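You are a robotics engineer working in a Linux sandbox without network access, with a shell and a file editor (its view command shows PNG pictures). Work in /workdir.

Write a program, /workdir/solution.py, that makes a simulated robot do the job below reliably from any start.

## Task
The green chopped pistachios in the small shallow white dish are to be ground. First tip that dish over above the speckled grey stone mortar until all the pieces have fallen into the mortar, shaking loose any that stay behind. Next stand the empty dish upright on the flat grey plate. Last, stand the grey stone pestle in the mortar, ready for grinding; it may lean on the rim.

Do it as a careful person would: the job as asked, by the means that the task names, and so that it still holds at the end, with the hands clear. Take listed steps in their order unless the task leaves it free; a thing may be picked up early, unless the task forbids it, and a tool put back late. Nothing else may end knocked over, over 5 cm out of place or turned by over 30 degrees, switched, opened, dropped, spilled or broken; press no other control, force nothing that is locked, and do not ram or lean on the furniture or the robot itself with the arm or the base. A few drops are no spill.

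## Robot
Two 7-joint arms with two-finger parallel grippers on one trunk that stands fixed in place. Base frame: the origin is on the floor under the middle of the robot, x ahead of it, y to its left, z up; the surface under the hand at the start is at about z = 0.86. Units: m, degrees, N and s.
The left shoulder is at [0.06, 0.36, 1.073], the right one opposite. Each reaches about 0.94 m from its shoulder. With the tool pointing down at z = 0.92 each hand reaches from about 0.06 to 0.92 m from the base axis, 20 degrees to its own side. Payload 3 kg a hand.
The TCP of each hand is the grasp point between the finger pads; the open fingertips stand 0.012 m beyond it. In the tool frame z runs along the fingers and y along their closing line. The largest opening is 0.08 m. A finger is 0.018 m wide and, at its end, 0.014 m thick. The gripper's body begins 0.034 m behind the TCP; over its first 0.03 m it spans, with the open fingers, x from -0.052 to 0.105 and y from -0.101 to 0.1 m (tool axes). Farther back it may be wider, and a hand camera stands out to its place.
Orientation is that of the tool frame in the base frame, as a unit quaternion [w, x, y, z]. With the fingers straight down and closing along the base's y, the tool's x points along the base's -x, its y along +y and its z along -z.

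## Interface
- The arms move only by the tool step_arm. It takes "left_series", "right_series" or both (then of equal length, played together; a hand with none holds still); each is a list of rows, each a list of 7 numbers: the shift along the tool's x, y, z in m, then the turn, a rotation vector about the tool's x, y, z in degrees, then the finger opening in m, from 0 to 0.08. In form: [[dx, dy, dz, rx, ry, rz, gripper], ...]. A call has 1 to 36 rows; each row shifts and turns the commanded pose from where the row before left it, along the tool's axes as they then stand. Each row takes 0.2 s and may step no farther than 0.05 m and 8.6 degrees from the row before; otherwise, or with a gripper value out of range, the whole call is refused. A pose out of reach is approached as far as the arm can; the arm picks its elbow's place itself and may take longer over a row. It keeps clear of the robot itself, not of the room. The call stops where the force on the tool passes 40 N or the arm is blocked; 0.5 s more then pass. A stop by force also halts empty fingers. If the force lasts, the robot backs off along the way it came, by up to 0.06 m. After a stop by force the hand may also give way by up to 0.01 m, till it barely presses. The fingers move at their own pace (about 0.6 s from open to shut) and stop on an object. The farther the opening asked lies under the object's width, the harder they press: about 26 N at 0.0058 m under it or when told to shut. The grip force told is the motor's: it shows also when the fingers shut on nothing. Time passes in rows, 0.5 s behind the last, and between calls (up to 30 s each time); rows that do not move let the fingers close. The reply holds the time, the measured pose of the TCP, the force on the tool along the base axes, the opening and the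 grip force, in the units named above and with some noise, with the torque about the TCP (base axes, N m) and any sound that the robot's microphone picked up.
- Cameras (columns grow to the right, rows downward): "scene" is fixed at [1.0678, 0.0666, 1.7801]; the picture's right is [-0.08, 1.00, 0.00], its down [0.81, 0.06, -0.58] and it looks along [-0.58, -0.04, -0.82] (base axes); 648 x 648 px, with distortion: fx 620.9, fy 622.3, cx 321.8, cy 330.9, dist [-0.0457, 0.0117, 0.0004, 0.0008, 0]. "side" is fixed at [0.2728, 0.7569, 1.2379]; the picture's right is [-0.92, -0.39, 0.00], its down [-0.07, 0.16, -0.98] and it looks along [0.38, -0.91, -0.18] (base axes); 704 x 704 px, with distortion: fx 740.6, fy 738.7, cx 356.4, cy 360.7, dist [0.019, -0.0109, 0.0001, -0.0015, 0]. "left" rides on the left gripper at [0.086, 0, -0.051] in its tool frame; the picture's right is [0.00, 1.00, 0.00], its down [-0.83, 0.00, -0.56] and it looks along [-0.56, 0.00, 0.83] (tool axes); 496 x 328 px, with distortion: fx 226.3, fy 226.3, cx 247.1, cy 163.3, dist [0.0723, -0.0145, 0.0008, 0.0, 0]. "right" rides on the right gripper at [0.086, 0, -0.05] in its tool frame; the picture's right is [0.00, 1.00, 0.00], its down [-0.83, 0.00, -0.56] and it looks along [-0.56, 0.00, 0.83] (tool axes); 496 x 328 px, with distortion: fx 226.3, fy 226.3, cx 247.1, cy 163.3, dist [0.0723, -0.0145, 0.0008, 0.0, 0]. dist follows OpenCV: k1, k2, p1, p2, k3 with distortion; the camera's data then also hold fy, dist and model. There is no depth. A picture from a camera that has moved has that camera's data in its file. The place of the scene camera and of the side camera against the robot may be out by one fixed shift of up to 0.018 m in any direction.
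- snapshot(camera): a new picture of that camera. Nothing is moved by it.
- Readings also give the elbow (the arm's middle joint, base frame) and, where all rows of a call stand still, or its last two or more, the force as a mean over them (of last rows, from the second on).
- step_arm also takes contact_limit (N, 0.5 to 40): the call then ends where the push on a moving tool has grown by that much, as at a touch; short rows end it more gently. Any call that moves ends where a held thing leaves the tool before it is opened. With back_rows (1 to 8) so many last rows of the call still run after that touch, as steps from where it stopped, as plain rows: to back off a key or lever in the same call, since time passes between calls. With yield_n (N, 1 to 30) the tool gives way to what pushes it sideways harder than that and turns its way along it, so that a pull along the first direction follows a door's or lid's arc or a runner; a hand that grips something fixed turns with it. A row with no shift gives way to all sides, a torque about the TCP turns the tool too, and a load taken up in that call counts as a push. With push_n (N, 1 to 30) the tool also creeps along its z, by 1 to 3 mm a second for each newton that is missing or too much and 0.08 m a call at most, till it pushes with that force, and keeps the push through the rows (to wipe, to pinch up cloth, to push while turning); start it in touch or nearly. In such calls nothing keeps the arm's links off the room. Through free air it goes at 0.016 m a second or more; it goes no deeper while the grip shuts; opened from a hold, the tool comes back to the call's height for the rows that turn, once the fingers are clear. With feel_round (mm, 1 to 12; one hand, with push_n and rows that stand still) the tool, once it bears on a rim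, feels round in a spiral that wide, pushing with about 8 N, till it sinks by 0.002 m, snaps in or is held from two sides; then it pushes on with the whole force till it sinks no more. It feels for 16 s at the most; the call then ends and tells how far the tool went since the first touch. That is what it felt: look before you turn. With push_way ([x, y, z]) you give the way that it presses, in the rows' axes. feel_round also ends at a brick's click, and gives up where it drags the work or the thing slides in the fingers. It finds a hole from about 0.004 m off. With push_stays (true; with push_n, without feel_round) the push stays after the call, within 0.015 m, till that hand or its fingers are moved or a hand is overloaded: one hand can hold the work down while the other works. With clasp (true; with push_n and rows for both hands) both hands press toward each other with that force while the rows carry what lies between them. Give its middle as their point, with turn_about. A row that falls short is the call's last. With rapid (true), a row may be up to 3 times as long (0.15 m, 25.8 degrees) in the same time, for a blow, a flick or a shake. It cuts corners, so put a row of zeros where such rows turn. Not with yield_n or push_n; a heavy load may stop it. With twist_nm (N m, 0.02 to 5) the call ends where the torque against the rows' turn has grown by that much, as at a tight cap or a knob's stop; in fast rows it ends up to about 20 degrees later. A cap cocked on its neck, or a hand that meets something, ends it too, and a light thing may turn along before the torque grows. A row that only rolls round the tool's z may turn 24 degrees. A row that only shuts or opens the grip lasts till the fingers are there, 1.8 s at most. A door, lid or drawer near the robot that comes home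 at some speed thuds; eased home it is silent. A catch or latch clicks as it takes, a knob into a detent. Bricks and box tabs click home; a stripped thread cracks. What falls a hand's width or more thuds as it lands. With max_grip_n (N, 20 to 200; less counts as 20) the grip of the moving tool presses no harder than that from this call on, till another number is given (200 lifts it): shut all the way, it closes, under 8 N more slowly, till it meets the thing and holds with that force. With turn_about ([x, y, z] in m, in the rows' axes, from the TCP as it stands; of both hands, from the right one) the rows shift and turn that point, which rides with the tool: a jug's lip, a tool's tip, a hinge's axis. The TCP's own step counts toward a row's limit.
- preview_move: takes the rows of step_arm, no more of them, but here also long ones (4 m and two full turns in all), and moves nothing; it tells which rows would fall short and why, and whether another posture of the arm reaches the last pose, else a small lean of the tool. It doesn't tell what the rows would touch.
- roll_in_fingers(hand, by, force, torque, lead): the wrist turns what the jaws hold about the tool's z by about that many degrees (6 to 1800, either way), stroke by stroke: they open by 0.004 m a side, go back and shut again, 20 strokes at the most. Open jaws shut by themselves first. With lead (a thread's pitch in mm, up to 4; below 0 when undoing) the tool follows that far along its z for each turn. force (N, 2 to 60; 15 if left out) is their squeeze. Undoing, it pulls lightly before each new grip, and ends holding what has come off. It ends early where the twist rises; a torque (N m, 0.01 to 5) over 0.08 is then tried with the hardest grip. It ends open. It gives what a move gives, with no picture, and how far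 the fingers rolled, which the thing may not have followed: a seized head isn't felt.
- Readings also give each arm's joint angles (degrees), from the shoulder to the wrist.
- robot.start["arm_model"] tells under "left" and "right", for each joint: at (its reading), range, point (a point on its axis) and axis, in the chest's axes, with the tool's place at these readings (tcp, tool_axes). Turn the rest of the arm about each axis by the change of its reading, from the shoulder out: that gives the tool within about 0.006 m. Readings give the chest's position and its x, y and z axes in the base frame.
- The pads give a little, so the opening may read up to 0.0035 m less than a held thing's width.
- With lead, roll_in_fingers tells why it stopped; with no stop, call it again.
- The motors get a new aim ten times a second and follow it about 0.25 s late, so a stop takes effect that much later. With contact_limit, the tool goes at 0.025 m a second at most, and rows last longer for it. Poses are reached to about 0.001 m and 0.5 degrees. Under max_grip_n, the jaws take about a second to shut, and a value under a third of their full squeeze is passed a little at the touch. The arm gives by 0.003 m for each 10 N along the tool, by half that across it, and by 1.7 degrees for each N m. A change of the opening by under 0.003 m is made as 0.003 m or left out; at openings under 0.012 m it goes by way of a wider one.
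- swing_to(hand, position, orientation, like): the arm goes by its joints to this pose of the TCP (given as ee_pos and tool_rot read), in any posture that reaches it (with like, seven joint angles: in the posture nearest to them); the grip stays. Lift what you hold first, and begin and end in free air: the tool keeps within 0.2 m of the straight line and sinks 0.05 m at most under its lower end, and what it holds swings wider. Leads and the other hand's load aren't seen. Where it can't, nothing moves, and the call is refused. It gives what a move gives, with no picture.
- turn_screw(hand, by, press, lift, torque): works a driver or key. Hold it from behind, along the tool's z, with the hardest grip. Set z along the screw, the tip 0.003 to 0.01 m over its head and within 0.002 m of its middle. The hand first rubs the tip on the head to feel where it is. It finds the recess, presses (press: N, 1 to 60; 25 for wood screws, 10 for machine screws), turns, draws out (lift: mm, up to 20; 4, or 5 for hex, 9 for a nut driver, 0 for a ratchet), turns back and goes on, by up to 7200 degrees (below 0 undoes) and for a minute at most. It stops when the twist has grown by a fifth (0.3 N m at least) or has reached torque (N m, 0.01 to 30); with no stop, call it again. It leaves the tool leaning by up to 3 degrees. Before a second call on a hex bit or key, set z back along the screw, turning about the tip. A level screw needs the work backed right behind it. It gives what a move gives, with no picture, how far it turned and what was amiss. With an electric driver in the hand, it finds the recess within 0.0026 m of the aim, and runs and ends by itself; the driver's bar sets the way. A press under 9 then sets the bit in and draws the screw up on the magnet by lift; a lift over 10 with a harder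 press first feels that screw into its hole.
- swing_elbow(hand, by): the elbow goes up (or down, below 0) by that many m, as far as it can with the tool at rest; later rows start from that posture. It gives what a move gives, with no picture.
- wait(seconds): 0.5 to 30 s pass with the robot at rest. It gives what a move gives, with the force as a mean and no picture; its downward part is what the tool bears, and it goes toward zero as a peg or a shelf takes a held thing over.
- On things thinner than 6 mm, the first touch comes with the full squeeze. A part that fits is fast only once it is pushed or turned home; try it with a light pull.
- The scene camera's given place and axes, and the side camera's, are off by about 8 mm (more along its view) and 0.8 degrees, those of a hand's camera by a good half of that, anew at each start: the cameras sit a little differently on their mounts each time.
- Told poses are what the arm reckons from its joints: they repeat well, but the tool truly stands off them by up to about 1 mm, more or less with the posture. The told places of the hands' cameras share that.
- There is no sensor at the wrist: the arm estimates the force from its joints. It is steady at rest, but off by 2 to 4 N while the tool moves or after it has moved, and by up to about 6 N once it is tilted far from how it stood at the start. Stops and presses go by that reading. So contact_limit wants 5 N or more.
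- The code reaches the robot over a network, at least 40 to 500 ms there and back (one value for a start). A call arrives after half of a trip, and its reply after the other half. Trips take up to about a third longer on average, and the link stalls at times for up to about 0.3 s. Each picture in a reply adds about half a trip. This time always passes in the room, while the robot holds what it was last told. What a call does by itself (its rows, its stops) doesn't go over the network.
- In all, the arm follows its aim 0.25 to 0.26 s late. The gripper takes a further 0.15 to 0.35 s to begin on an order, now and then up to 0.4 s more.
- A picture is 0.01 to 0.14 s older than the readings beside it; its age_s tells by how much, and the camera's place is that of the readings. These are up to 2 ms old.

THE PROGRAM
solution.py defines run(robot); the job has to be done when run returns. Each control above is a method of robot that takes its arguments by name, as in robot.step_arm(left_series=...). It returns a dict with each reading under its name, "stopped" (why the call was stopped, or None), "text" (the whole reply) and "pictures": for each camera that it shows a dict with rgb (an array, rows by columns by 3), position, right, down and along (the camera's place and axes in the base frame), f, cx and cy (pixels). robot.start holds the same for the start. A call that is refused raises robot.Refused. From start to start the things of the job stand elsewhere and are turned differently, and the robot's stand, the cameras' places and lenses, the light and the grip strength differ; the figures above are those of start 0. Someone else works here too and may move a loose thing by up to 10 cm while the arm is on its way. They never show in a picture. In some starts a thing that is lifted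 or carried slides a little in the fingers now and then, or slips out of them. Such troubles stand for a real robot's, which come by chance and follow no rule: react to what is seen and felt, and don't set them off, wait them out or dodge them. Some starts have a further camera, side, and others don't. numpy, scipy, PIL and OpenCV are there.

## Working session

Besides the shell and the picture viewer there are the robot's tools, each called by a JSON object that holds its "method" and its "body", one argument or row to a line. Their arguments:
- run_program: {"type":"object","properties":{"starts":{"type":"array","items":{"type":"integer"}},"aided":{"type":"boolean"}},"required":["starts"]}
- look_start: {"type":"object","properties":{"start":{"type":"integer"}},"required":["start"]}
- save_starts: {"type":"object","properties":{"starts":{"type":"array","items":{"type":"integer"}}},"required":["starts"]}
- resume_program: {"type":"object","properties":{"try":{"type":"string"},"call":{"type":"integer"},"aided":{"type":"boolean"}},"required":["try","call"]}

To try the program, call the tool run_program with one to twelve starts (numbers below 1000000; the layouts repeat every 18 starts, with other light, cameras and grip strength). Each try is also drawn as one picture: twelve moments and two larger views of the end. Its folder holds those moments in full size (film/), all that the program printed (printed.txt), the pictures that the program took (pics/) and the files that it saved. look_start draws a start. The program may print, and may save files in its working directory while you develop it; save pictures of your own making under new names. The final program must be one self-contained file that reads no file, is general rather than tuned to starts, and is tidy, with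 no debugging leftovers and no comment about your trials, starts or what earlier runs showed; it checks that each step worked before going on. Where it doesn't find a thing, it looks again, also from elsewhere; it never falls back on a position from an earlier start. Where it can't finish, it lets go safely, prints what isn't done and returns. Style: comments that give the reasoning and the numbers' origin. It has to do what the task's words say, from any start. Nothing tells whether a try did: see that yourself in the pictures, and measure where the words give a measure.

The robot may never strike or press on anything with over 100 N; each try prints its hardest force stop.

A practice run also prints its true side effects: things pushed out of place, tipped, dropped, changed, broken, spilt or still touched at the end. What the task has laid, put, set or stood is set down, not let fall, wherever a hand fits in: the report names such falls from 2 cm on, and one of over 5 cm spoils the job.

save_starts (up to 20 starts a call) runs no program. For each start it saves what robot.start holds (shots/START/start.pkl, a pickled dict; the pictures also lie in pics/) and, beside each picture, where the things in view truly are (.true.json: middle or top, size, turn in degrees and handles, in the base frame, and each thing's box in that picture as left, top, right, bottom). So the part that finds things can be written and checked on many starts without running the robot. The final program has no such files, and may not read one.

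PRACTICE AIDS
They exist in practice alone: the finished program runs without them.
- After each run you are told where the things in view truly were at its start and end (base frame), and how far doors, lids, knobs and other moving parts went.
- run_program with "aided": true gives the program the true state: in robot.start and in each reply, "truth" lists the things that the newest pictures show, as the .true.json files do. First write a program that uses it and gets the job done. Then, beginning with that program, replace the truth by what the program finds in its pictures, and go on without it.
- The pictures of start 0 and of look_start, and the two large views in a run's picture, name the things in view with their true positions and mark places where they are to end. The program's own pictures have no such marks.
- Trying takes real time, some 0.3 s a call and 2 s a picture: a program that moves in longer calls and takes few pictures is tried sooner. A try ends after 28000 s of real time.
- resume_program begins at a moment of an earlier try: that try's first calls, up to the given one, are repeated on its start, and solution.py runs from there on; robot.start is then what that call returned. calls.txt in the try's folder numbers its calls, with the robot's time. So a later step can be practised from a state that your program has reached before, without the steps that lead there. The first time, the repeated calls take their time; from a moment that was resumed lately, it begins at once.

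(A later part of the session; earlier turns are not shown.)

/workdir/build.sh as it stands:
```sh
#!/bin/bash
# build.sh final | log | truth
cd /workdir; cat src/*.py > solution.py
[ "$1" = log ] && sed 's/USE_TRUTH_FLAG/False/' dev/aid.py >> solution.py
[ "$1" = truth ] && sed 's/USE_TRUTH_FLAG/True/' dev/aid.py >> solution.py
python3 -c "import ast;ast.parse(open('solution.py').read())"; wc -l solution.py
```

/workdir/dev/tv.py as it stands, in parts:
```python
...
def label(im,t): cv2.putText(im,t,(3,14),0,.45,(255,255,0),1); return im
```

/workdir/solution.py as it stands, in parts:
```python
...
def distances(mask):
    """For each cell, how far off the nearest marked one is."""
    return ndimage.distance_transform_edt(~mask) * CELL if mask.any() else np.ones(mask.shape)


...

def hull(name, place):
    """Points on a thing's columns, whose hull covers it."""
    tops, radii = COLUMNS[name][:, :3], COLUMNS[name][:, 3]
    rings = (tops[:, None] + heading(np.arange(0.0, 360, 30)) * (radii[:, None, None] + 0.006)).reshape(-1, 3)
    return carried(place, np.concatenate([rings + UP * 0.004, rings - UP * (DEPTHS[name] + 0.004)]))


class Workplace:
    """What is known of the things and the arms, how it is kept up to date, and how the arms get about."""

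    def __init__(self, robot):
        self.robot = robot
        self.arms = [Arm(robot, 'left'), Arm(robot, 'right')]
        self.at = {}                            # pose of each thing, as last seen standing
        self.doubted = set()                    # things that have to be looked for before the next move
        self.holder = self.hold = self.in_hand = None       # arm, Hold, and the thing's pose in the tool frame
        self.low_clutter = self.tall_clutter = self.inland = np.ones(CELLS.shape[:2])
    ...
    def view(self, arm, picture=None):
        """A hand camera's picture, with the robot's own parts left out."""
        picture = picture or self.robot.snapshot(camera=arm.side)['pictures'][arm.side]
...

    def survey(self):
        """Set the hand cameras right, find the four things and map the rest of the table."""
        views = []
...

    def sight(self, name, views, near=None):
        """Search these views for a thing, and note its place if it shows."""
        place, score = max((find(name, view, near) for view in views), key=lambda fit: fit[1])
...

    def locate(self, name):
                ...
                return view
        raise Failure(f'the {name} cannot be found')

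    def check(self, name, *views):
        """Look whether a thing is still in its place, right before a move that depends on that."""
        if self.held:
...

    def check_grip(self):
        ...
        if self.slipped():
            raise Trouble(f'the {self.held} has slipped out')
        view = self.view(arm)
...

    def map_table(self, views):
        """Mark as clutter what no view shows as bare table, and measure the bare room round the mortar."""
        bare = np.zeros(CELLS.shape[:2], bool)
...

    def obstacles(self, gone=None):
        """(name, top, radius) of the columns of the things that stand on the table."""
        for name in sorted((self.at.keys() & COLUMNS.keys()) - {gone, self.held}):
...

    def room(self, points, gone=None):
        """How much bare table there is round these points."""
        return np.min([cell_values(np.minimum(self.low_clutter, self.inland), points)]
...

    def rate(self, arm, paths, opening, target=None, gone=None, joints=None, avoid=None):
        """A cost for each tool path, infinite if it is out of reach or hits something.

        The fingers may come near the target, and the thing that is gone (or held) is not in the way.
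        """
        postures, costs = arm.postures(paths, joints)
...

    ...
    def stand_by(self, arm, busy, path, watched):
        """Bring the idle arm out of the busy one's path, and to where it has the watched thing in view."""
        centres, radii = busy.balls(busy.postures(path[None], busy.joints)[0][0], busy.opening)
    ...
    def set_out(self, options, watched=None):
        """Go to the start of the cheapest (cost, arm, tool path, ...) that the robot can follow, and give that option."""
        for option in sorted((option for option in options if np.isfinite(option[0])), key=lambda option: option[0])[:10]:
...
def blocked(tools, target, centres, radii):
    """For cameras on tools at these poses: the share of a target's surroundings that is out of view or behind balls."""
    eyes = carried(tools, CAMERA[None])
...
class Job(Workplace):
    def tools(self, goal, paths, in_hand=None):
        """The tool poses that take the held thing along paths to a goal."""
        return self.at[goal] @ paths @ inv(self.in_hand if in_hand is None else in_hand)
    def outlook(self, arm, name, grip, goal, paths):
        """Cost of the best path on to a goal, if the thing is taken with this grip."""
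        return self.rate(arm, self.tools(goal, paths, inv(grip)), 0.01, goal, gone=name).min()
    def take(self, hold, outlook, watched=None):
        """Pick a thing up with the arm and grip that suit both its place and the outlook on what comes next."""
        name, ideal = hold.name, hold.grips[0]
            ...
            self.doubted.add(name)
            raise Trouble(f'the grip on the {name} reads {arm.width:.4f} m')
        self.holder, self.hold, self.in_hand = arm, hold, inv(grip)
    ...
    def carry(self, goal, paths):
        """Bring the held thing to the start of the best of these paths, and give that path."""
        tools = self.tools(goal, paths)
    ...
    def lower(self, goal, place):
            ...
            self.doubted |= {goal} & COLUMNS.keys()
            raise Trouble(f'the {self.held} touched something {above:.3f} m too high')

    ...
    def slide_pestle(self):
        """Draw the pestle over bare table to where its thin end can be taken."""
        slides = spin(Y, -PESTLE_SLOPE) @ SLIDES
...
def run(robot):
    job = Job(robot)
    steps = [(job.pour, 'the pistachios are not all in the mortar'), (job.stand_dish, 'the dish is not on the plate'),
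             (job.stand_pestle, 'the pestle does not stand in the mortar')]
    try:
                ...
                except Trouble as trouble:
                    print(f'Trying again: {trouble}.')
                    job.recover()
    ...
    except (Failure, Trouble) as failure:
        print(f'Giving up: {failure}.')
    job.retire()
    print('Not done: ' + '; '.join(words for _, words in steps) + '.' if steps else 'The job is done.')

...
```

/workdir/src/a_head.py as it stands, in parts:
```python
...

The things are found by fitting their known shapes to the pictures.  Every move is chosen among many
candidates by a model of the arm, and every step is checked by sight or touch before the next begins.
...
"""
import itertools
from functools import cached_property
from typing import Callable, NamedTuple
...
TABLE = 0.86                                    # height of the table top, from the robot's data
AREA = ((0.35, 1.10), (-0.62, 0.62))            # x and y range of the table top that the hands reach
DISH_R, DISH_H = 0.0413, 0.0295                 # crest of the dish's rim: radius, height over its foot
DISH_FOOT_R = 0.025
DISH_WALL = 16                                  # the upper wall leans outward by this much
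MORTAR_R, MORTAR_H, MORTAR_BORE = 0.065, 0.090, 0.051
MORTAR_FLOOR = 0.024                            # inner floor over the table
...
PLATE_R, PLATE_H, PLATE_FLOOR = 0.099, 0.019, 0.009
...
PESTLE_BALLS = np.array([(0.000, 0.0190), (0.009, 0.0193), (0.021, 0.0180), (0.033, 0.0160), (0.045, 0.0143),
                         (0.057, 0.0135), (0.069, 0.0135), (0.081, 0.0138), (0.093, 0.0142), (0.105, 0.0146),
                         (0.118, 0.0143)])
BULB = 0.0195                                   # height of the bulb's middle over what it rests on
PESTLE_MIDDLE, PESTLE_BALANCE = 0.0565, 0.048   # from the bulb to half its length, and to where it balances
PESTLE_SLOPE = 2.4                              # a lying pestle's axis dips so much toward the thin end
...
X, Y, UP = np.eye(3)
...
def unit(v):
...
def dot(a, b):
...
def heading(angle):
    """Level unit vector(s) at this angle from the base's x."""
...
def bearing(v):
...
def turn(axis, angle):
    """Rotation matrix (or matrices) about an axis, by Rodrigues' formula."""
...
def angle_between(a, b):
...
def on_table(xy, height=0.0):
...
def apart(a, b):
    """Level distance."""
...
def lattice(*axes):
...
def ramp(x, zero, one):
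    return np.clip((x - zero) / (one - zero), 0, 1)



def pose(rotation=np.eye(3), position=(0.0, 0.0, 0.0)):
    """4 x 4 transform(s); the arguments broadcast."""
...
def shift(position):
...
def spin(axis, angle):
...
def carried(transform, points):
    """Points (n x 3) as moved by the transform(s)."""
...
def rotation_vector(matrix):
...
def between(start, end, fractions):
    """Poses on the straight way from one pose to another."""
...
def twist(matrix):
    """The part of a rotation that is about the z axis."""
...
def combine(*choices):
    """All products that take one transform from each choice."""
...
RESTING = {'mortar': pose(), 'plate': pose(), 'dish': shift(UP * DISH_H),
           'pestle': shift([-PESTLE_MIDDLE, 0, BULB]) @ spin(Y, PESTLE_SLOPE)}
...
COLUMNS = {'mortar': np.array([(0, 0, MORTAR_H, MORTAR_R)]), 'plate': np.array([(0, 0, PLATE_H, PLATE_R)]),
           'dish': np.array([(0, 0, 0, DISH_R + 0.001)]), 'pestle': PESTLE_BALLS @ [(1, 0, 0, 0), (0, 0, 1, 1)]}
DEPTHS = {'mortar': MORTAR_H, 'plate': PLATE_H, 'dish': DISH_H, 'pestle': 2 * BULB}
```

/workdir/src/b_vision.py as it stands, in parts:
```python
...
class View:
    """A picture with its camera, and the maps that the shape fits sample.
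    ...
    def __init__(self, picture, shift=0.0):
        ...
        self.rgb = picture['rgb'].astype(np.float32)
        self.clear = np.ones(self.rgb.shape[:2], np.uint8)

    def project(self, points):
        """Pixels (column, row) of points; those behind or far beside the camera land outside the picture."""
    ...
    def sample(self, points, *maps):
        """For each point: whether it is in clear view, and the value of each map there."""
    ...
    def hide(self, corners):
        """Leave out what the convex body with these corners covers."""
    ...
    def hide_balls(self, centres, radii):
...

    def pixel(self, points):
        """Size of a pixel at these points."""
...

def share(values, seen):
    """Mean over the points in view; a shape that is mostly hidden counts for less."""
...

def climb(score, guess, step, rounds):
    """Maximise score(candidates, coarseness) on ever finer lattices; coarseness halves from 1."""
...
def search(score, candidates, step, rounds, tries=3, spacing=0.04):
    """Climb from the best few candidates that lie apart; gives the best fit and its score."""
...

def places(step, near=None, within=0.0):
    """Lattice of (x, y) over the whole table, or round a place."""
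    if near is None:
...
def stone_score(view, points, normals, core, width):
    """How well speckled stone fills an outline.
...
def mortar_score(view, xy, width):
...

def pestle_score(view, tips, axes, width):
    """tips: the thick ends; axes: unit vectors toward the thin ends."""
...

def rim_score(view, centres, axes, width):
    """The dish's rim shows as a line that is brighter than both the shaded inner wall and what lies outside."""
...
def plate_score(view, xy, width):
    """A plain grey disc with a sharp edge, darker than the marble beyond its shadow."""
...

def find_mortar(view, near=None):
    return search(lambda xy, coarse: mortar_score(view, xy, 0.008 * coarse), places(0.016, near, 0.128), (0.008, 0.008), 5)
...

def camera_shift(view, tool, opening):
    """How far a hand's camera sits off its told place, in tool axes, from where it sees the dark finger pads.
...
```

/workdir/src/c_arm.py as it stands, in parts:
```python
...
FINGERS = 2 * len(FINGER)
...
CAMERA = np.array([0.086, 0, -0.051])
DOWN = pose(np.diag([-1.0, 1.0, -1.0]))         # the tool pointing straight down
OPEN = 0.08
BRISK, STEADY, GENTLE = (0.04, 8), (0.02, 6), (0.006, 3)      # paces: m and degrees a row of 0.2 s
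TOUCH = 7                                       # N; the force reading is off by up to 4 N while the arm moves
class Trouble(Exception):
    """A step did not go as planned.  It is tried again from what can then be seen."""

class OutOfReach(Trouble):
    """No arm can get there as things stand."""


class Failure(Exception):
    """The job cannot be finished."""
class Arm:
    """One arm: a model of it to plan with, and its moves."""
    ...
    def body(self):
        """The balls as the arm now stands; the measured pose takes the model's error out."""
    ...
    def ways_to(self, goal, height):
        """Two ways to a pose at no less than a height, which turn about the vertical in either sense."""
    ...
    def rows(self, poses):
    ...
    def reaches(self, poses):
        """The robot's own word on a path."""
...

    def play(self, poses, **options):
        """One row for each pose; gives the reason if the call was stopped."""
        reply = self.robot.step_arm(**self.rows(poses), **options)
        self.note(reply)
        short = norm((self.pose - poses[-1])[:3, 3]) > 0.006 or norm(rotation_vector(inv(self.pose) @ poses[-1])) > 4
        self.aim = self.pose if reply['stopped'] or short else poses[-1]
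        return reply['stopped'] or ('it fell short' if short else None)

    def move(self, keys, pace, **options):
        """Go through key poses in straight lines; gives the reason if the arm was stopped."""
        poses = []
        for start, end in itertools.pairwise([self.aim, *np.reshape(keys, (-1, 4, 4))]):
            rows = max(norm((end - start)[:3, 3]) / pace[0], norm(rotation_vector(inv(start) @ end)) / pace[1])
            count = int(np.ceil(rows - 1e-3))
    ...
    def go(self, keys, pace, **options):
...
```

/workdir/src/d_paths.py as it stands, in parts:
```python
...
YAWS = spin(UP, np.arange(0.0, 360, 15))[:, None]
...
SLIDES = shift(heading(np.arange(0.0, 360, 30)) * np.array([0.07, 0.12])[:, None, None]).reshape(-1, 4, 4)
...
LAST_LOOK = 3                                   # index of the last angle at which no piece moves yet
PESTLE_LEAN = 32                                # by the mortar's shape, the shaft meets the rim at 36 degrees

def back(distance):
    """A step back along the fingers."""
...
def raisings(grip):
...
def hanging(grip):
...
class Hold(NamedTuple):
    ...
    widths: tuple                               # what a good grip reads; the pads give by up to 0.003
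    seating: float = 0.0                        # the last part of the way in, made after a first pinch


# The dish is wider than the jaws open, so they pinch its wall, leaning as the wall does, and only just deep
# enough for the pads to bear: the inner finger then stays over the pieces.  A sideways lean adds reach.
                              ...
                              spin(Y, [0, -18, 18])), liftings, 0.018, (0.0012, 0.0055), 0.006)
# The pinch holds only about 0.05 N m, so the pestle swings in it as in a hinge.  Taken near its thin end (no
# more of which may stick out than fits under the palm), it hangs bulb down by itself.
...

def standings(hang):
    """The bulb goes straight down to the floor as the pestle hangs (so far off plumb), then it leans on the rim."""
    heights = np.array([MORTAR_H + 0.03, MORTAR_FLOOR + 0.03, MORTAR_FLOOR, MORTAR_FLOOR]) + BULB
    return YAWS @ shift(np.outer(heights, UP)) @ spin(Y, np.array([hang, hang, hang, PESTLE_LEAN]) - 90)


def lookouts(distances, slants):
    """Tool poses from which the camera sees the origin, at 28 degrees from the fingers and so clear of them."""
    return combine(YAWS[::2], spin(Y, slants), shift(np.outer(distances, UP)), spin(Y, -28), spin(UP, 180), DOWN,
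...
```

View /workdir/pics/a.png

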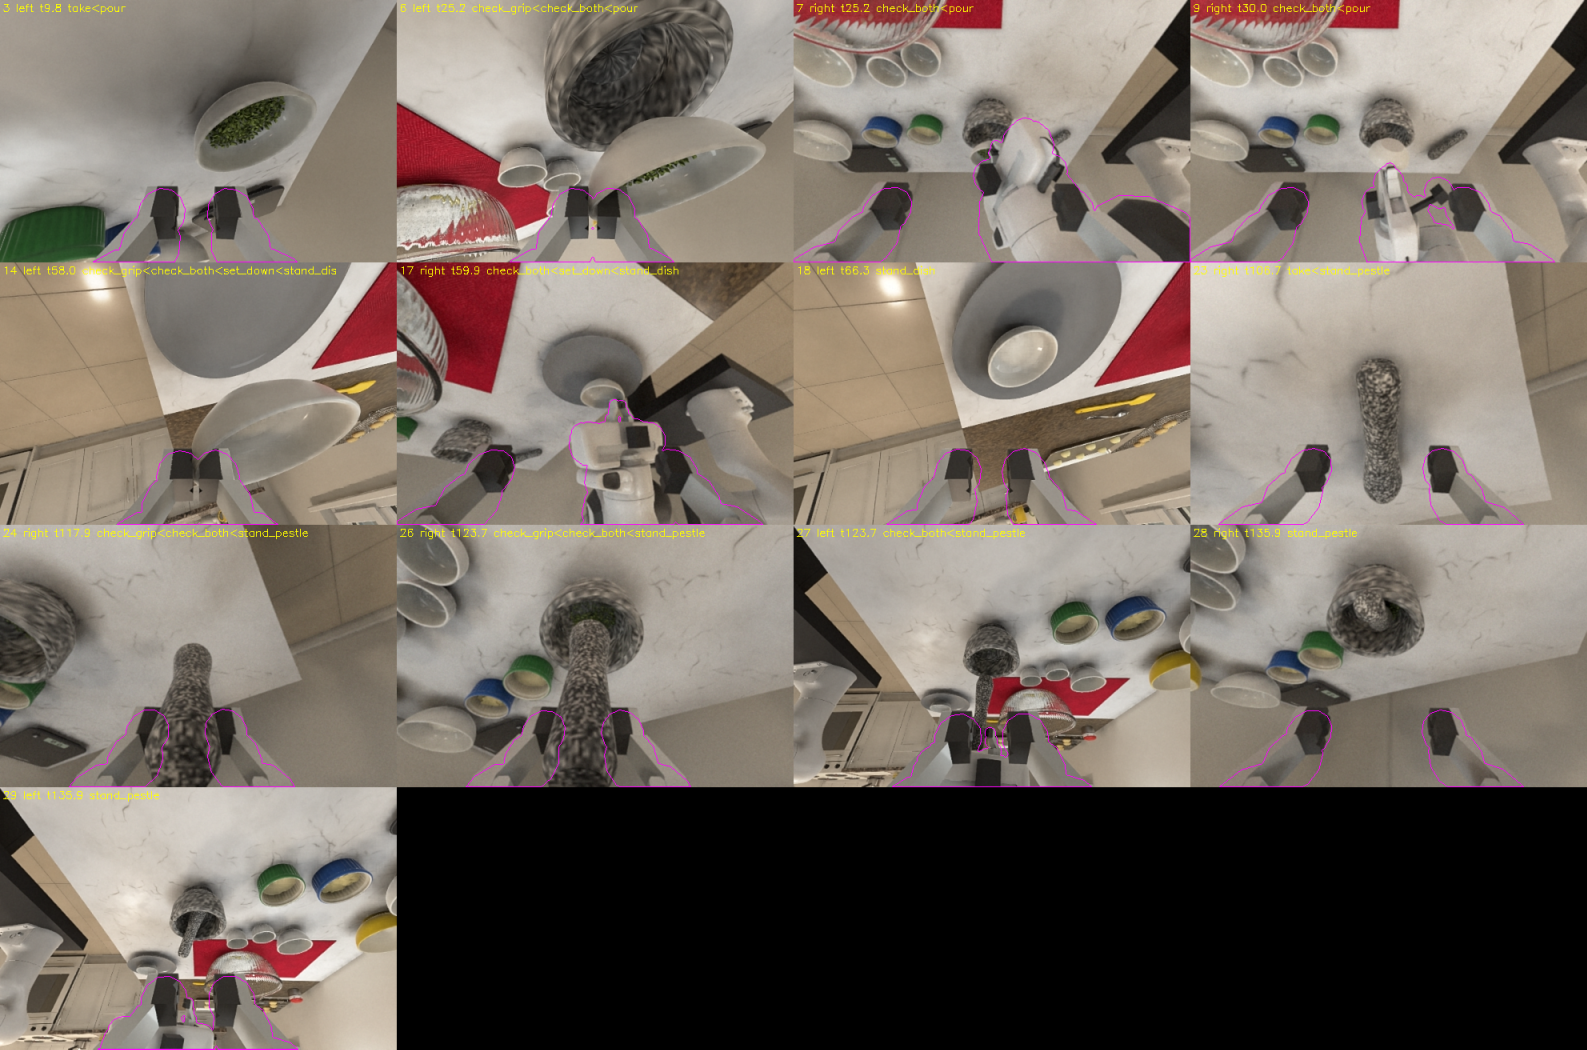

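```bash
cd /workdir && cp -r src /tmp/src_old && python3 - <<'EOF'
p='/workdir/src/a_head.py'; s=open(p).read()
s=s.replace("import itertools\n","import copy\nimport itertools\n")
s=s.replace("DISH_FOOT_R = 0.025\n","")
s=s.replace("""    return np.clip((x - zero) / (one - zero), 0, 1)



""","""    return np.clip((x - zero) / (one - zero), 0, 1)


""")
s+='''

def hull(name, place):
    """Points round a thing's columns, whose hull covers it."""
    tops, radii = COLUMNS[name][:, :3], COLUMNS[name][:, 3]
    rings = (tops[:, None] + heading(np.arange(0.0, 360, 30)) * (radii[:, None, None] + 0.006)).reshape(-1, 3)
    return carried(place, np.concatenate([rings + UP * 0.004, rings - UP * (DEPTHS[name] + 0.004)]))


def leaning(lean):
    """The pestle in the mortar's frame: bulb on the floor, and shaft so far off plumb against the edge of the bore."""
    angle = np.radians(lean)
    height = MORTAR_FLOOR + BULB
    offset = MORTAR_BORE - (MORTAR_H - height) * np.tan(angle) - PESTLE_BALLS[:, 1].min() / np.cos(angle)
    return pose(turn(Y, np.subtract(lean, 90)), np.multiply.outer(offset, X) + UP * height)
'''
open(p,'w').write(s)

p='/workdir/src/b_vision.py'; s=open(p).read()
s=s.replace('''    def pixel(self, points):''','''    def without(self, bodies, needed):
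        """A copy with convex bodies left out, in which this share of a shape has to show."""
        view = copy.copy(self)
        view.clear, view.needed = self.clear.copy(), needed
        for corners in bodies:
            view.hide(corners)
        return view

    def share(self, values, seen):
        """Mean over the points in view; a shape of which too little shows counts for less."""
        return np.sum(values * seen, -1) / np.maximum(seen.sum(-1), self.needed * seen.shape[-1])

    def pixel(self, points):''')
s=s.replace("""        self.clear = np.ones(self.rgb.shape[:2], np.uint8)
""","""        self.clear = np.ones(self.rgb.shape[:2], np.uint8)
        self.needed = 0.85
""")
a=s.index('def share(values, seen):'); b=s.index('def climb(')
s=s[:a]+s[b:]
import re
s=re.sub(r'(?<![\.\w])(?<!def )share\(', 'view.share(', s)
a=s.index('def pestle_score('); b=s.index('def rim_score(')
s=s[:a]+'''def pestle_score(view, poses, width):
    axes = poses[:, :3, 0]
    balls = carried(poses, np.outer(PESTLE_BALLS[:, 0], X))
    side = unit(np.cross(axes[:, None], balls - view.eye))
    lengthwise = unit(np.cross(balls - view.eye, side))
    angle = np.radians([-55, -20, 20, 55])[:, None]
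    thick_cap = np.sin(angle) * side[:, :1] - np.cos(angle) * lengthwise[:, :1]
    thin_cap = np.sin(angle) * side[:, -1:] + np.cos(angle) * lengthwise[:, -1:]
    normals = np.concatenate([side, -side, thick_cap, thin_cap], 1)
    count = len(PESTLE_BALLS)
    ball = list(range(count)) * 2 + [0] * 4 + [count - 1] * 4
    return stone_score(view, balls[:, ball] + normals * PESTLE_BALLS[ball, 1:], normals, balls, width)


'''+s[b:]
a=s.index('def find_mortar('); b=s.index('def camera_shift(')
s=s[:a]+'''def find_mortar(view, near):
    xy, score = search(lambda xy, coarse: mortar_score(view, xy, 0.008 * coarse), places(0.016, near), (0.008, 0.008), 5)
    return shift(on_table(xy)), score


def find_plate(view, near):
    xy, score = search(lambda xy, coarse: plate_score(view, xy, 0.009 * coarse), places(0.012, near), (0.008, 0.008), 5)
    return shift(on_table(xy)), score


def find_dish(view, near, filled, base):
    return shift(UP), 0.0


def find_lying_pestle(view, near):
    return shift(UP), 0.0


def find_standing_pestle(view, mortar):
    return shift(UP), 0.0


def fit_held(name, view, tool, in_hand):
    return in_hand, 0.0


def pieces_in(view, dish):
    return False


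'''+s[b:]
s=s.replace('''def places(step, near=None, within=0.0):
    """Lattice of (x, y) over the whole table, or round a place."""''','''def places(step, near=None, within=0.13):
    """Lattice of (x, y) over the whole table, or round a place as far as a thing may have been moved."""''')
open(p,'w').write(s)

p='/workdir/src/c_arm.py'; s=open(p).read()
s=s.replace("(0.04, 8), (0.02, 6)","(0.04, 7.5), (0.02, 6)")
s=s.replace('''class OutOfReach(Trouble):
    """No arm can get there as things stand."""
''','''class BadGrip(Trouble):
    """What is held has to be put down and taken anew."""


class OutOfReach(BadGrip):
    """No arm can get there as things stand."""
''')
a=s.index('    def play('); b=s.index('    def move(')
s=s[:a]+'''    def play(self, poses, **options):
        """One row for each pose; gives the reason if the arm did not get through them."""
        try:
            reply = self.robot.step_arm(**self.rows(poses), **options)
        except self.robot.Refused as refusal:
            return str(refusal)
        self.note(reply)
        # Poses are reached to about 0.001 m and 0.5 degrees; a greater miss means that the aim is not known.
        miss = max(norm((self.pose - poses[-1])[:3, 3]) / 0.0015, norm(rotation_vector(inv(self.pose) @ poses[-1])))
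        self.aim = poses[-1] if miss < 1 and not reply['stopped'] else self.pose
        return reply['stopped'] or ('it fell short' if miss > 5 else None)

'''+s[b:]
s+='''
    def swing_home(self):
        """Back to the pose and posture of the start, from high enough for the swing to sink and stray."""
        if np.abs(self.joints - self.zero).max() < 3:
            return
        self.move(self.raised(self.aim, 1.16), STEADY)
        if self.pose[2, 3] > 1.12:
            start = self.robot.start
            with contextlib.suppress(self.robot.Refused):
                self.note(self.robot.swing_to(hand=self.side, position=start[self.side + '_ee_pos'],
                                              orientation=start[self.side + '_tool_rot'], like=self.zero.tolist()))
                self.aim = self.pose
'''
open(p,'w').write(s)
p='/workdir/src/a_head.py'; s=open(p).read()
s=s.replace("import copy\n","import contextlib\nimport copy\n"); open(p,'w').write(s)

p='/workdir/src/d_paths.py'; s=open(p).read()
s=s.replace("""    seating: float = 0.0                        # the last part of the way in, made after a first pinch
""","")
a=s.index("# The dish is wider than the jaws open"); b=s.index("# The pinch holds only")
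s=s[:a]+'''# The dish is wider than the jaws open, so they pinch its wall, leaning as the wall does.  With the TCP level with
# the rim the inner fingertip ends just over the bend to the floor.  A sideways lean adds reach.
BY_RIM = Hold('dish', combine(shift([-DISH_R, 0, 0.0015]), spin(Y, -DISH_WALL), spin(UP, [90, -90]), DOWN,
                              [back(-0.0018), spin(Y, -18), spin(Y, 18)]), liftings, 0.018, (0.0012, 0.0055))
# The wall has 14 flats.  On a flat the pinch reads 0.0025 and lets the dish slide; astride the edge between two
# it reads 0.0045 and holds far better.
FLAT, ASTRIDE = 360 / 14, 0.0038
'''+s[b:]
s=s.replace("PESTLE_LEAN = 32                                # by the mortar's shape, the shaft meets the rim at 36 degrees",
"PESTLE_LEAN = 28                                # off plumb; the bulb then is 0.011 m from the middle of the flat floor")
a=s.index("def standings("); b=s.index("def lookouts(")
s=s[:a]+'''def standings(hang):
    """The bulb goes down to the floor as the pestle hangs (so far off plumb), then the shaft is leant on the rim."""
    end = leaning(PESTLE_LEAN)
    bulbs = end[:3, 3] * np.array([(0, 0, 1), (1, 0, 1), (1, 0, 1)]) + np.outer([MORTAR_H - MORTAR_FLOOR + 0.03, 0.03, 0], UP)
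    return YAWS @ np.array([*pose(turn(Y, min(hang, PESTLE_LEAN) - 90), bulbs), end])


'''+s[b:]
open(p,'w').write(s)
EOF
cat > src/e_job.py <<'EOF'


# ---------------------------------------------------------------- the table, and getting about over it

CELL = 0.005
CELLS = on_table(places(CELL)).reshape(*[len(np.arange(low, high, CELL)) for low, high in AREA], 3)
LOW_CLUTTER, TALL_CLUTTER = 0.05, 0.125         # heights taken for small things, and for those over 0.14 m wide
PASSAGE = TABLE + 0.13                          # what travels stays above this: over the mortar and tall clutter


def disc(radius):
    return cv2.getStructuringElement(cv2.MORPH_ELLIPSE, (2 * round(radius / CELL) + 1,) * 2)


def distances(mask):
    """For each cell, how far off the nearest marked one is."""
    return ndimage.distance_transform_edt(~mask) * CELL if mask.any() else np.ones(mask.shape)


def cell_values(grid, points):
    return ndimage.map_coordinates(grid, np.moveaxis(points[..., :2] - CELLS[0, 0, :2], -1, 0) / CELL, order=1, mode='nearest')


def middle(name, place):
    return place[:3, 3] + place[:3, 0] * (PESTLE_MIDDLE if name == 'pestle' else 0)


def blocked(tools, target, centres, radii):
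    """For cameras on tools at these poses: the share of a target's surroundings that is out of view or behind balls."""
    eyes = carried(tools, CAMERA[None])
    rays = target + heading(np.arange(0.0, 360, 45)) * 0.07 + UP * 0.04 - eyes
    sight = tools[:, None, :3, :3] @ turn(Y, -28) @ UP
    offsets = centres.reshape(-1, 3) - eyes[:, :, None]
    along = (dot(offsets, rays[:, :, None]) / dot(rays, rays)[:, :, None]).clip(0, 1)
    behind = norm(offsets - along * rays[:, :, None], axis=-1).reshape(len(tools), -1, len(centres), len(radii)) < radii
    astray = (angle_between(rays, sight) > 24) | (norm(rays, axis=-1) > 0.58)
    return (behind.any(-1) | astray[..., None]).mean((1, 2))


class Workplace:
    """What is known of the things and the arms, how it is kept up to date, and how the arms get about."""

    def __init__(self, robot):
        self.robot = robot
        self.arms = [Arm(robot, 'left'), Arm(robot, 'right')]
        self.at = {}                            # pose of each thing, as last seen standing
        self.doubted = set()                    # things that have to be looked for before the next step
        self.holder = self.hold = None          # the arm that holds a thing, and its Hold
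        self.as_taken = self.in_hand = None     # that thing's pose in the tool frame, at first and now
        self.poured = self.pestle_put_in = False
        self.low_clutter = self.tall_clutter = self.inland = np.ones(CELLS.shape[:2])

    @property
    def held(self):
        return self.hold.name if self.hold else None

    def slipped(self):
        return self.hold is not None and self.holder.width < self.hold.widths[0] / 2

    def other(self, arm):
        return self.arms[arm is self.arms[0]]

    def offset(self, name, other):
        """Level distance between two things."""
        return apart(self.at[name][:3, 3], self.at[other][:3, 3]) if name in self.at and other in self.at else np.inf

    def view(self, arm, picture=None):
        """A hand camera's picture, with the robot's own parts left out."""
        picture = picture or self.robot.snapshot(camera=arm.side)['pictures'][arm.side]
        view = View(picture, arm.pose[:3, :3] @ arm.camera_shift)
        view.hide_balls(*self.other(arm).body())
        view.hide_balls(*[part[:FINGERS] for part in arm.body()])
        return view

    def views(self):
        return [self.view(arm) for arm in self.arms]

    def survey(self):
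        """Set the hand cameras right, find the four things and map the rest of the table."""
        views = []
        for arm in self.arms:
            picture = self.robot.start['pictures'].get(arm.side) or self.robot.snapshot(camera=arm.side)['pictures'][arm.side]
            arm.camera_shift = camera_shift(View(picture), arm.pose, arm.width)
            views.append(self.view(arm, picture))
        unseen = [name for name in RESTING if not self.sight(name, views)]
        self.map_table(views + [view for name in unseen for view in self.locate(name)])

    def find(self, name, view, near):
        """The best fit of a thing in a view, and its score, which is 1 or more for a sure one."""
        # Stone would be taken for stone, and the dish may stand on the plate.
        others = {'pestle': {'mortar'}, 'plate': {'dish'}}.get(name, set()) & self.at.keys() - {self.held}
        bodies = [hull(other, self.at[other]) for other in others]
        if self.held:
            bodies.append(hull(self.held, self.holder.pose @ self.in_hand))
        if name == 'pestle' and self.pestle_put_in:
            standing = find_standing_pestle(view.without(bodies, 0.25), self.at['mortar'])
            if standing[1] >= 1:
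                return standing
        view = view.without(bodies, 0.85 if near is None else 0.55)
        if name == 'dish':
            on_plate = 'plate' in self.at and near is not None and apart(near, self.at['plate'][:3, 3]) < PLATE_R
            return find_dish(view, near, not self.poured, PLATE_FLOOR * on_plate)
        return {'mortar': find_mortar, 'plate': find_plate, 'pestle': find_lying_pestle}[name](view, near)

    def sight(self, name, views, near=None):
        """Search these views for a thing, and note its place if it shows."""
        place, score = max((self.find(name, view, near) for view in views), key=lambda fit: fit[1])
        if score >= 1:
            self.at[name] = place
            self.doubted.discard(name)
        return score >= 1

    def locate(self, name):
        """Look for a thing from here, from several sides of its last place, and all over the table; gives the views."""
        last = [middle(name, self.at[name])] if name in self.at else []
        if last and self.sight(name, views := self.views(), last[0]):
            return views
        tried = [arm.aim[:3, 3] for arm in self.arms]
        for number, spot in enumerate(last * 3 + list(on_table(lattice((0.6, 0.8), (0.2, 0.0, -0.25))))):
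            paths = shift(spot * [1, 1, 0] + UP * TABLE) @ lookouts([0.33, 0.40], [10, 25, 40])
            options = []
            for arm in self.arms:
                if arm is not self.holder:
                    centres, radii = self.other(arm).body()
                    costs = self.rate(arm, paths, OPEN) + 5 * blocked(paths[:, 0], spot, centres[None], radii)
                    costs += 4 * np.exp(-cdist(paths[:, 0, :3, 3], tried) / 0.08).sum(1)
                    options += zip(costs, itertools.repeat(arm), paths)
            with contextlib.suppress(OutOfReach):
                arm = self.set_out(options)[1]
                tried.append(arm.aim[:3, 3])
                if self.sight(name, views := [self.view(arm)], spot if number < 3 * len(last) else None):
                    return views
        raise Failure(f'the {name} cannot be found')

    def check(self, name, *views):
        """Look whether a thing is still in its place, right before a move that depends on that."""
        before = self.at[name]
        if not self.sight(name, views, middle(name, before)):
            self.doubted.add(name)
            raise Trouble(f'the {name} does not show where it was')
        if apart(*[carried(place, COLUMNS[name][:, :3]) for place in (before, self.at[name])]).max() > 0.02:
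            raise Trouble(f'the {name} is no longer where it was')

    def check_grip(self):
        """Feel that the thing is still held, and see how it now sits in the fingers; gives the view."""
        arm = self.holder
        if self.slipped():
            raise Trouble(f'the {self.held} has slipped out')
        view = self.view(arm)
        in_hand, score = fit_held(self.held, view, arm.pose, self.as_taken)
        if score >= 1:
            self.in_hand = in_hand
        return view

    def map_table(self, views):
        """Mark as clutter what no view shows as bare table, and measure the bare room round the mortar."""
        bare = np.zeros(CELLS.shape[:2], bool)
        busy = bare.copy()
        for view in views:
            seen, plain = view.sample(CELLS, view.plain)
            # Specks and veins go first; closing then fills the outlines of white bowls.
            rough = cv2.morphologyEx((seen & (plain < 0.5)).astype(np.uint8), cv2.MORPH_OPEN, np.ones((2, 2)))
            rough = cv2.morphologyEx(rough, cv2.MORPH_CLOSE, disc(0.015)) > 0
            bare |= seen & ~rough
            for name, place in self.at.items():
                view.hide(hull(name, place))
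            busy |= rough & view.sample(CELLS)[0]
        clutter = cv2.morphologyEx((busy & ~bare).astype(np.uint8), cv2.MORPH_OPEN, disc(0.01))      # drops the table's edges
        self.low_clutter = distances(clutter > 0)
        self.tall_clutter = distances(cv2.morphologyEx(cv2.morphologyEx(clutter, cv2.MORPH_CLOSE, disc(0.04)), cv2.MORPH_OPEN, disc(0.07)) > 0)
        # The table top is taken to be the hull of the bare patch that the mortar stands in.
        patches = ndimage.label(distances(~bare) > 0.012)[0]
        counts = np.bincount(patches[apart(CELLS, self.at['mortar'][:3, 3]) < 0.15], minlength=2)
        top = np.zeros(bare.shape, np.uint8)
        if patches.any():
            cv2.fillConvexPoly(top, cv2.convexHull(cv2.findNonZero((patches == counts[1:].argmax() + 1).astype(np.uint8))), 1)
        self.inland = distances(top == 0)

    def obstacles(self, gone=None):
        """(name, top, radius) of the columns of the things that stand on the table."""
        for name in sorted((self.at.keys() & COLUMNS.keys()) - {gone, self.held}):
            for top, radius in zip(carried(self.at[name], COLUMNS[name][:, :3]), COLUMNS[name][:, 3]):
                yield name, top, radius

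    def room(self, points, gone=None):
        """How much bare table there is round these points."""
        return np.min([cell_values(np.minimum(self.low_clutter, self.inland), points)]
                      + [apart(points, top) - radius for _, top, radius in self.obstacles(gone)], 0)

    def rate(self, arm, paths, opening, target=None, gone=None, joints=None, avoid=None):
        """A cost for each tool path, infinite if it is out of reach or hits something.

        The fingers may come near the target, and the thing that is gone (or held) is not in the way.
        """
        postures, costs = arm.postures(paths, joints)
        centres, radii = arm.balls(postures, opening)
        height = centres[..., 2]
        gaps = height - TABLE - radii
        gaps[..., :FINGERS] = np.inf
        for name, top, radius in self.obstacles(gone):
            gap = np.hypot((apart(centres, top) - radius).clip(0), (height - top[2]).clip(0)) - radii
            first = FINGERS if name == target else 0
            gaps[..., first:] = np.minimum(gaps, gap)[..., first:]
        gaps = gaps.min(1)
        costs += np.where(gaps.min(1) < 0.002, np.inf, np.exp(-gaps.clip(0) / 0.012).sum(1))
        # The clutter's heights are only assumed, so it makes a path dear but not impossible.
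        for grid, top, weight in ((self.low_clutter, LOW_CLUTTER, 1.0), (self.tall_clutter, TALL_CLUTTER, 0.2)):
            gaps = np.hypot(cell_values(grid, centres), (height - TABLE - top).clip(0)) - radii
            costs += weight * np.exp(-gaps.min(1).clip(-0.015) / 0.012).sum(1)
        if avoid is not None:
            gaps = np.array([(cdist(path.reshape(-1, 3), avoid[0]) - avoid[1] - np.tile(radii, len(path))[:, None]).min() for path in centres])
            costs += np.where(gaps < 0.025, np.inf, 2 * np.exp(-gaps.clip(0) / 0.04))
        return costs

    def travel_height(self, arm):
        """How high the TCP has to be for whatever hangs from the hand to pass over everything."""
        below = arm.aim[2, 3] - hull(self.held, arm.aim @ self.in_hand)[:, 2].min() if arm is self.holder else 0.03
        return max([PASSAGE] + [top[2] + 0.04 for _, top, _ in self.obstacles()]) + below

    def way_to(self, arm, path, avoid=None):
        """The better way to a path's first pose; None if there is none."""
        ways = arm.ways_to(path[0], self.travel_height(arm))
        _, costs = arm.postures(np.concatenate([ways[:, 1:], [path] * 2], 1), arm.joints)
        if avoid is not None:
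            costs += self.rate(arm, ways[:, 1:], arm.opening, joints=arm.joints, avoid=avoid)
        return ways[costs.argmin()] if np.isfinite(costs.min()) else None

    def stand_by(self, arm, busy, path, watched):
        """Bring the idle arm out of the busy one's path, and to where it has the watched thing in view."""
        centres, radii = busy.balls(busy.postures(path[None], busy.joints)[0][0], busy.opening)
        if arm is self.holder:
            # It must not tilt what it holds.
            spots = [arm.aim, *[pose(arm.aim[:3, :3], spot[:3, 3]) for spot in (arm.rest, arm.aside)]]
        else:
            spots = [arm.aim, arm.rest, arm.aside]
            if watched:
                spots += list((shift(self.at[watched][:3, 3]) @ lookouts([0.38, 0.48], [30, 45]))[:, 0])
        spots = np.array(spots)
        costs = self.rate(arm, spots[:, None], arm.opening, avoid=(centres.reshape(-1, 3), np.tile(radii, len(centres))))
        costs += 2 * norm((spots - arm.aim)[:, :3, 3], axis=1) + 0.5 * (np.arange(len(spots)) > 0)
        if watched:
            costs += 5 * blocked(spots, self.at[watched][:3, 3], centres[-3:], radii)
        for index in np.argsort(costs)[:8]:
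            if not np.isfinite(costs[index]):
                break
            if index == 0:
                return True
            way = self.way_to(arm, spots[index:index + 1], busy.body())
            if way is not None and arm.reaches(way):
                arm.go([*way, spots[index]], STEADY if arm is self.holder else BRISK)
                return True
        return False

    def set_out(self, options, watched=None):
        """Go to the start of the cheapest (cost, arm, tool path, ...) that the robot can follow, and give that option."""
        for option in sorted((option for option in options if np.isfinite(option[0])), key=lambda option: option[0])[:10]:
            arm, path = option[1:3]
            way = self.way_to(arm, path)
            if way is None:
                continue
            whole = np.concatenate([way, path])
            if self.stand_by(self.other(arm), arm, whole, watched) and arm.reaches(whole):
                arm.go([*way, path[0]], STEADY if arm is self.holder else BRISK)
                return option
        raise OutOfReach('there is no way for the hand to its next place')


# ---------------------------------------------------------------- the job

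ROUNDS = 25                                     # steps in all, repeated ones included
POURS = 3                                       # what sticks through so many is left in the dish
SHAKES = (0.02, 0.035, 0.045)                   # ever longer strokes


class Job(Workplace):

    def __init__(self, robot):
        super().__init__(robot)
        self.pours = self.regrips = 0
        self.empty = False
        self.way_up = None                      # the tool path by which the held thing was taken

    def tools(self, goal, paths, in_hand=None):
        """The tool poses that take the held thing along paths to a goal."""
        return self.at[goal] @ paths @ inv(self.in_hand if in_hand is None else in_hand)

    def outlook(self, arm, name, grip, goal, paths):
        """Cost of the best path on to a goal, if the thing is taken with this grip."""
        return self.rate(arm, self.tools(goal, paths, inv(grip)), 0.01, goal, gone=name).min()

    def take(self, hold, outlook, watched=None):
        """Pick a thing up with the arm and grip that suit both its place and the outlook on what comes next."""
        name, ideal = hold.name, hold.grips[0]
        paths = np.array([hold.paths(grip) for grip in hold.grips])
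        options = []
        for arm in self.arms:
            rated = self.rate(arm, self.at[name] @ np.concatenate(paths), hold.opening, name).reshape(paths.shape[:2])
            for grip, choices, costs in zip(hold.grips, paths, rated):
                if np.isfinite(costs.min()):
                    askew = angle_between(grip[:3, 2], ideal[:3, 2]) + np.degrees(np.arccos(min(abs(grip[:3, 1] @ ideal[:3, 1]), 1)))
                    # The camera sees most of a pestle from its thin end.
                    costs = costs + outlook(arm, grip) + 0.03 * askew + 0.5 * (name == 'pestle' and grip[0, 0] < 0)
                    options += [(cost, arm, self.at[name] @ path, grip, path) for cost, path in zip(costs, choices)]
        _, arm, _, grip, path = self.set_out(options, watched)
        arm.grip(hold.opening)
        for pace in (STEADY, GENTLE):
            self.check(name, self.view(arm))
            arm.go(self.at[name] @ path[1], pace)
        self.doubted.add(name)
        path = self.at[name] @ path
        arm.go(path[2], GENTLE, contact_limit=TOUCH + 2)
        arm.grip(0.0)
        if hold is BY_RIM:
            path = self.better_pinch(arm, path)
        if not hold.widths[0] < arm.width < hold.widths[1]:
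            raise Trouble(f'the grip on the {name} reads {arm.width:.4f} m')
        self.doubted.discard(name)
        self.holder, self.hold, self.way_up = arm, hold, path
        self.as_taken = self.in_hand = inv(hanging(grip) if hold is BY_THIN_END else grip)
        arm.go(path[3:-1], GENTLE)
        arm.go(path[-1], STEADY)

    def better_pinch(self, arm, path):
        """Pinch again higher if a fingertip is wedged in the bend, or half a flat on; gives the path so changed."""
        dish = self.at['dish']
        for low, high, choices in ((BY_RIM.widths[1], 0.012, lambda: [path @ back(0.002)]),
                                   (BY_RIM.widths[0], ASTRIDE, lambda: (dish @ spin(UP, [FLAT / 2, -FLAT / 2]) @ inv(dish))[:, None] @ path)):
            if low < arm.width < high:
                paths = np.array(choices())
                costs = self.rate(arm, paths[:, 2:], BY_RIM.opening, 'dish', joints=arm.joints)
                if np.isfinite(costs.min()):
                    path = paths[costs.argmin()]
                    arm.grip(BY_RIM.opening)
                    arm.go(path[2], GENTLE)
                    arm.grip(0.0)
        return path

    def check_pinch(self):
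        """The pads overlap the wall by 0.012 m.  A dish that has slid by a third of that is not safe to pour from."""
        slide = (carried(self.in_hand, -DISH_R * X[None]) - carried(self.as_taken, -DISH_R * X[None]))[0, 2]
        if self.regrips < 4 and (slide > 0.004 or self.holder.width < 0.0023):
            self.regrips += 1
            raise BadGrip(f'the dish has slid in the fingers by {slide:.3f} m')

    def carry(self, goal, paths):
        """Bring the held thing to the start of the best of these paths, and give that path."""
        tools = self.tools(goal, paths)
        costs = self.rate(self.holder, tools, self.holder.width, goal) + 25 * norm(paths[:, -1, :2, 3], axis=1)
        costs += 0.002 * norm(rotation_vector(tools[:, 0] @ inv(self.holder.aim)), axis=1)
        return self.set_out(zip(costs, itertools.repeat(self.holder), tools, paths), goal if goal in COLUMNS else None)[3]

    def check_both(self, goal):
        """Look at the held thing and at its goal, which the idle hand's camera watches too."""
        own = self.check_grip()
        if goal in COLUMNS:
            self.check(goal, own, self.view(self.other(self.holder)))

    def lower(self, goal, place, leeway):
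        """Down till the held thing is felt to stand, or is lower by the leeway than where it should; gives how high it is."""
        target = self.tools(goal, place)
        self.holder.move(shift(UP * -leeway) @ target, GENTLE, contact_limit=TOUCH)
        if self.slipped():
            raise Trouble(f'the {self.held} has slipped out')
        above = (self.holder.pose - target)[2, 3]
        if above > leeway + 0.008:
            self.doubted |= {goal} & COLUMNS.keys()
            raise Trouble(f'the {self.held} touched something {above:.3f} m too high')
        return above

    def release(self):
        arm, hold = self.holder, self.hold
        self.at[hold.name] = arm.pose @ self.in_hand
        self.doubted.add(hold.name)
        self.holder = self.hold = None
        arm.grip(hold.opening)
        arm.go(arm.aim @ back(0.05), (0.01, 3))
        arm.go(arm.raised(arm.aim, max(self.travel_height(arm), arm.aim[2, 3] + 0.03)), STEADY)
        return arm

    def set_down(self, goal, paths):
        path = self.carry(goal, paths)
        for pace in (STEADY, GENTLE):
            self.check_both(goal)
            self.holder.go(self.tools(goal, path[1]), pace)
        self.lower(goal, path[2], 0.003)
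        return self.release()

    def let_go(self):
        """Lay the pestle back as it was taken; stand the dish on a bare spot nearby that both arms reach well."""
        arm = self.holder
        if self.held == 'dish':
            reach = np.max([apart(CELLS, arm.shoulder) for arm in self.arms], 0)
            worth = 5 * self.room(CELLS).clip(max=0.10) - reach.clip(0.72) - 0.2 * apart(CELLS, arm.aim[:3, 3])
            self.at['spot'] = shift(CELLS.reshape(-1, 3)[worth.argmax()])
            self.set_down('spot', settings())
        elif self.held:
            way_down = self.way_up[:1:-1]
            self.set_out([(0, arm, way_down)])
            arm.move(way_down, GENTLE, contact_limit=2 * TOUCH)
            self.in_hand = inv(arm.pose) @ self.at['pestle']
            self.release()

    def slide_pestle(self):
        """Draw the pestle over bare table to where its thin end can be taken."""
        slides = spin(Y, -PESTLE_SLOPE) @ SLIDES
        ends = self.at['pestle'] @ slides @ spin(Y, PESTLE_SLOPE)
        raised = np.concatenate([raisings(grip) for grip in BY_THIN_END.grips])
        costs = np.min([self.rate(arm, np.concatenate(ends[:, None, None] @ raised), BY_THIN_END.opening, gone='pestle')
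                        .reshape(len(ends), -1).min(1) for arm in self.arms], 0).clip(max=20)
        swept = carried(np.array([between(self.at['pestle'], end, [0.25, 0.5, 0.75, 1]) for end in ends]), np.outer(PESTLE_BALLS[:, 0], X))
        room = self.room(swept, 'pestle') - PESTLE_BALLS[:, 1]
        room_now = self.room(carried(self.at['pestle'], np.outer(PESTLE_BALLS[:, 0], X)), 'pestle') - PESTLE_BALLS[:, 1]
        costs += np.where(room.min((1, 2)) < min(room_now.min(), 0.015), np.inf, 2 * np.exp(-room[:, -1].min(1) / 0.03))
        # Held by the bulb, the pestle trails its thin end on the table, so it can only be pulled.
        sideways = np.where(angle_between(SLIDES[:, :3, 3], -X) > 35, np.inf, 1.0)
        self.take(BY_ANY_PART, lambda arm, grip: costs + (sideways if grip[0, 3] < PESTLE_BALANCE / 2 else 0))
        self.release()

    def pour(self):
        if not self.held:
            self.take(BY_RIM, lambda arm, grip: self.outlook(arm, 'dish', grip, 'mortar', pourings())
                      + min(self.outlook(arm, 'dish', grip, 'plate', platings()), 5), 'mortar')
        arm = self.holder
        self.check_grip()
        self.check_pinch()
        path = self.carry('mortar', pourings())
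        for part, pace in ((path[:LAST_LOOK + 1], (0.012, 5)), (path[LAST_LOOK:], (0.005, 2))):
            self.check_both('mortar')
            self.check_pinch()
            arm.go(self.tools('mortar', part), pace)
        self.pours += 1
        self.poured = True
        for stroke in (*SHAKES, None):
            self.empty = not pieces_in(self.check_grip(), arm.pose @ self.in_hand)
            if self.empty or not stroke:
                break
            # Straight up and down, so that what comes loose falls into the mortar.
            arm.play(shift(np.outer([stroke, 0] * 4, UP)) @ self.tools('mortar', path[-1]))
        arm.go(self.tools('mortar', path[::-1]), STEADY)
        self.check_both('mortar')

    def stand_dish(self):
        if not self.held:
            self.take(BY_RIM, lambda arm, grip: min(self.outlook(arm, 'dish', grip, 'plate', platings()), 50), 'plate')
        view = self.view(self.set_down('plate', platings()))
        self.doubted.add('plate')
        # From above, the whole inside shows.
        self.check('dish', view)
        self.empty = not pieces_in(view, self.at['dish'])

    def stand_pestle(self):
        if not self.held:
            try:
                self.take(BY_THIN_END, lambda arm, grip: self.outlook(arm, 'pestle', hanging(grip), 'mortar', standings(15)), 'mortar')
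            except OutOfReach:
                return self.slide_pestle()
        arm = self.holder
        self.check_grip()
        path = self.carry('mortar', standings(np.degrees(np.arcsin((arm.pose @ self.in_hand)[2, 2]))))
        self.check_both('mortar')
        arm.go(self.tools('mortar', path[0]), GENTLE)
        arm.go(self.tools('mortar', path[1]), GENTLE, contact_limit=TOUCH)
        self.check('mortar', *self.views())
        # How far the pestle has slid in the fingers is hard to see, so there is much leeway.
        above = self.lower('mortar', path[2], 0.015)
        self.in_hand = shift(arm.pose[2, :3] * -above) @ self.in_hand
        arm.move(self.tools('mortar', path[3]), GENTLE, contact_limit=TOUCH)
        self.pestle_put_in = True
        self.release()
        self.locate('pestle')
        self.retire()
        self.doubted |= {'dish', 'plate'}

    def dish_on_plate(self):
        """The plate's flat floor is 0.055 m in radius."""
        return self.held != 'dish' and self.offset('dish', 'plate') < 0.045

    def pestle_stands(self):
        return self.held != 'pestle' and self.offset('pestle', 'mortar') < MORTAR_BORE and self.at['pestle'][2, 0] > 0.5

    def next_step(self):
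        if not self.empty and self.pours < POURS:
            return self.pour
        if not self.dish_on_plate():
            return self.stand_dish
        return None if self.pestle_stands() else self.stand_pestle

    def recover(self, trouble):
        """Back out of a step that went wrong."""
        if self.slipped():
            self.at[self.held] = self.holder.pose @ self.in_hand
            self.doubted.add(self.held)
            self.holder = self.hold = None
        if self.hold is BY_ANY_PART:
            self.release()
        for arm in self.arms:
            if arm is self.holder:
                if self.held == 'dish':
                    dish = arm.aim @ self.in_hand
                    arm.move(pose(turn(UP, twist(dish)), dish[:3, 3] + UP * 0.01) @ inv(self.in_hand), STEADY)
                arm.move(shift(UP * max(self.travel_height(arm) - arm.aim[2, 3], 0)) @ arm.aim, STEADY)
            elif arm.aim[2, 3] < PASSAGE:
                arm.grip(min(max(arm.opening, arm.width + 0.015), OPEN))
                arm.move(arm.aim @ back(PASSAGE + 0.03 - arm.aim[2, 3]), STEADY)
        if isinstance(trouble, BadGrip):
            self.let_go()
        if isinstance(trouble, OutOfReach):
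            self.retire()

    def retire(self):
        """Empty hands go back to where they began; one may have to wait for the other."""
        for arm in self.arms * 2:
            if arm is not self.holder:
                arm.swing_home()

    def work(self):
        self.survey()
        last = None
        for _ in range(ROUNDS):
            try:
                if last:
                    self.recover(last)
                last = None
                for name in sorted(self.doubted):
                    self.locate(name)
                if self.held != 'dish' and self.offset('dish', 'mortar') < MORTAR_R:
                    raise Failure('the dish lies in the mortar, where the fingers cannot get at it')
                step = self.next_step()
                if step is None:
                    return
                step()
            except Trouble as trouble:
                print(f'Trying again: {trouble}.')
                last = trouble
        raise Failure('too many steps went wrong')

    def abandon(self):
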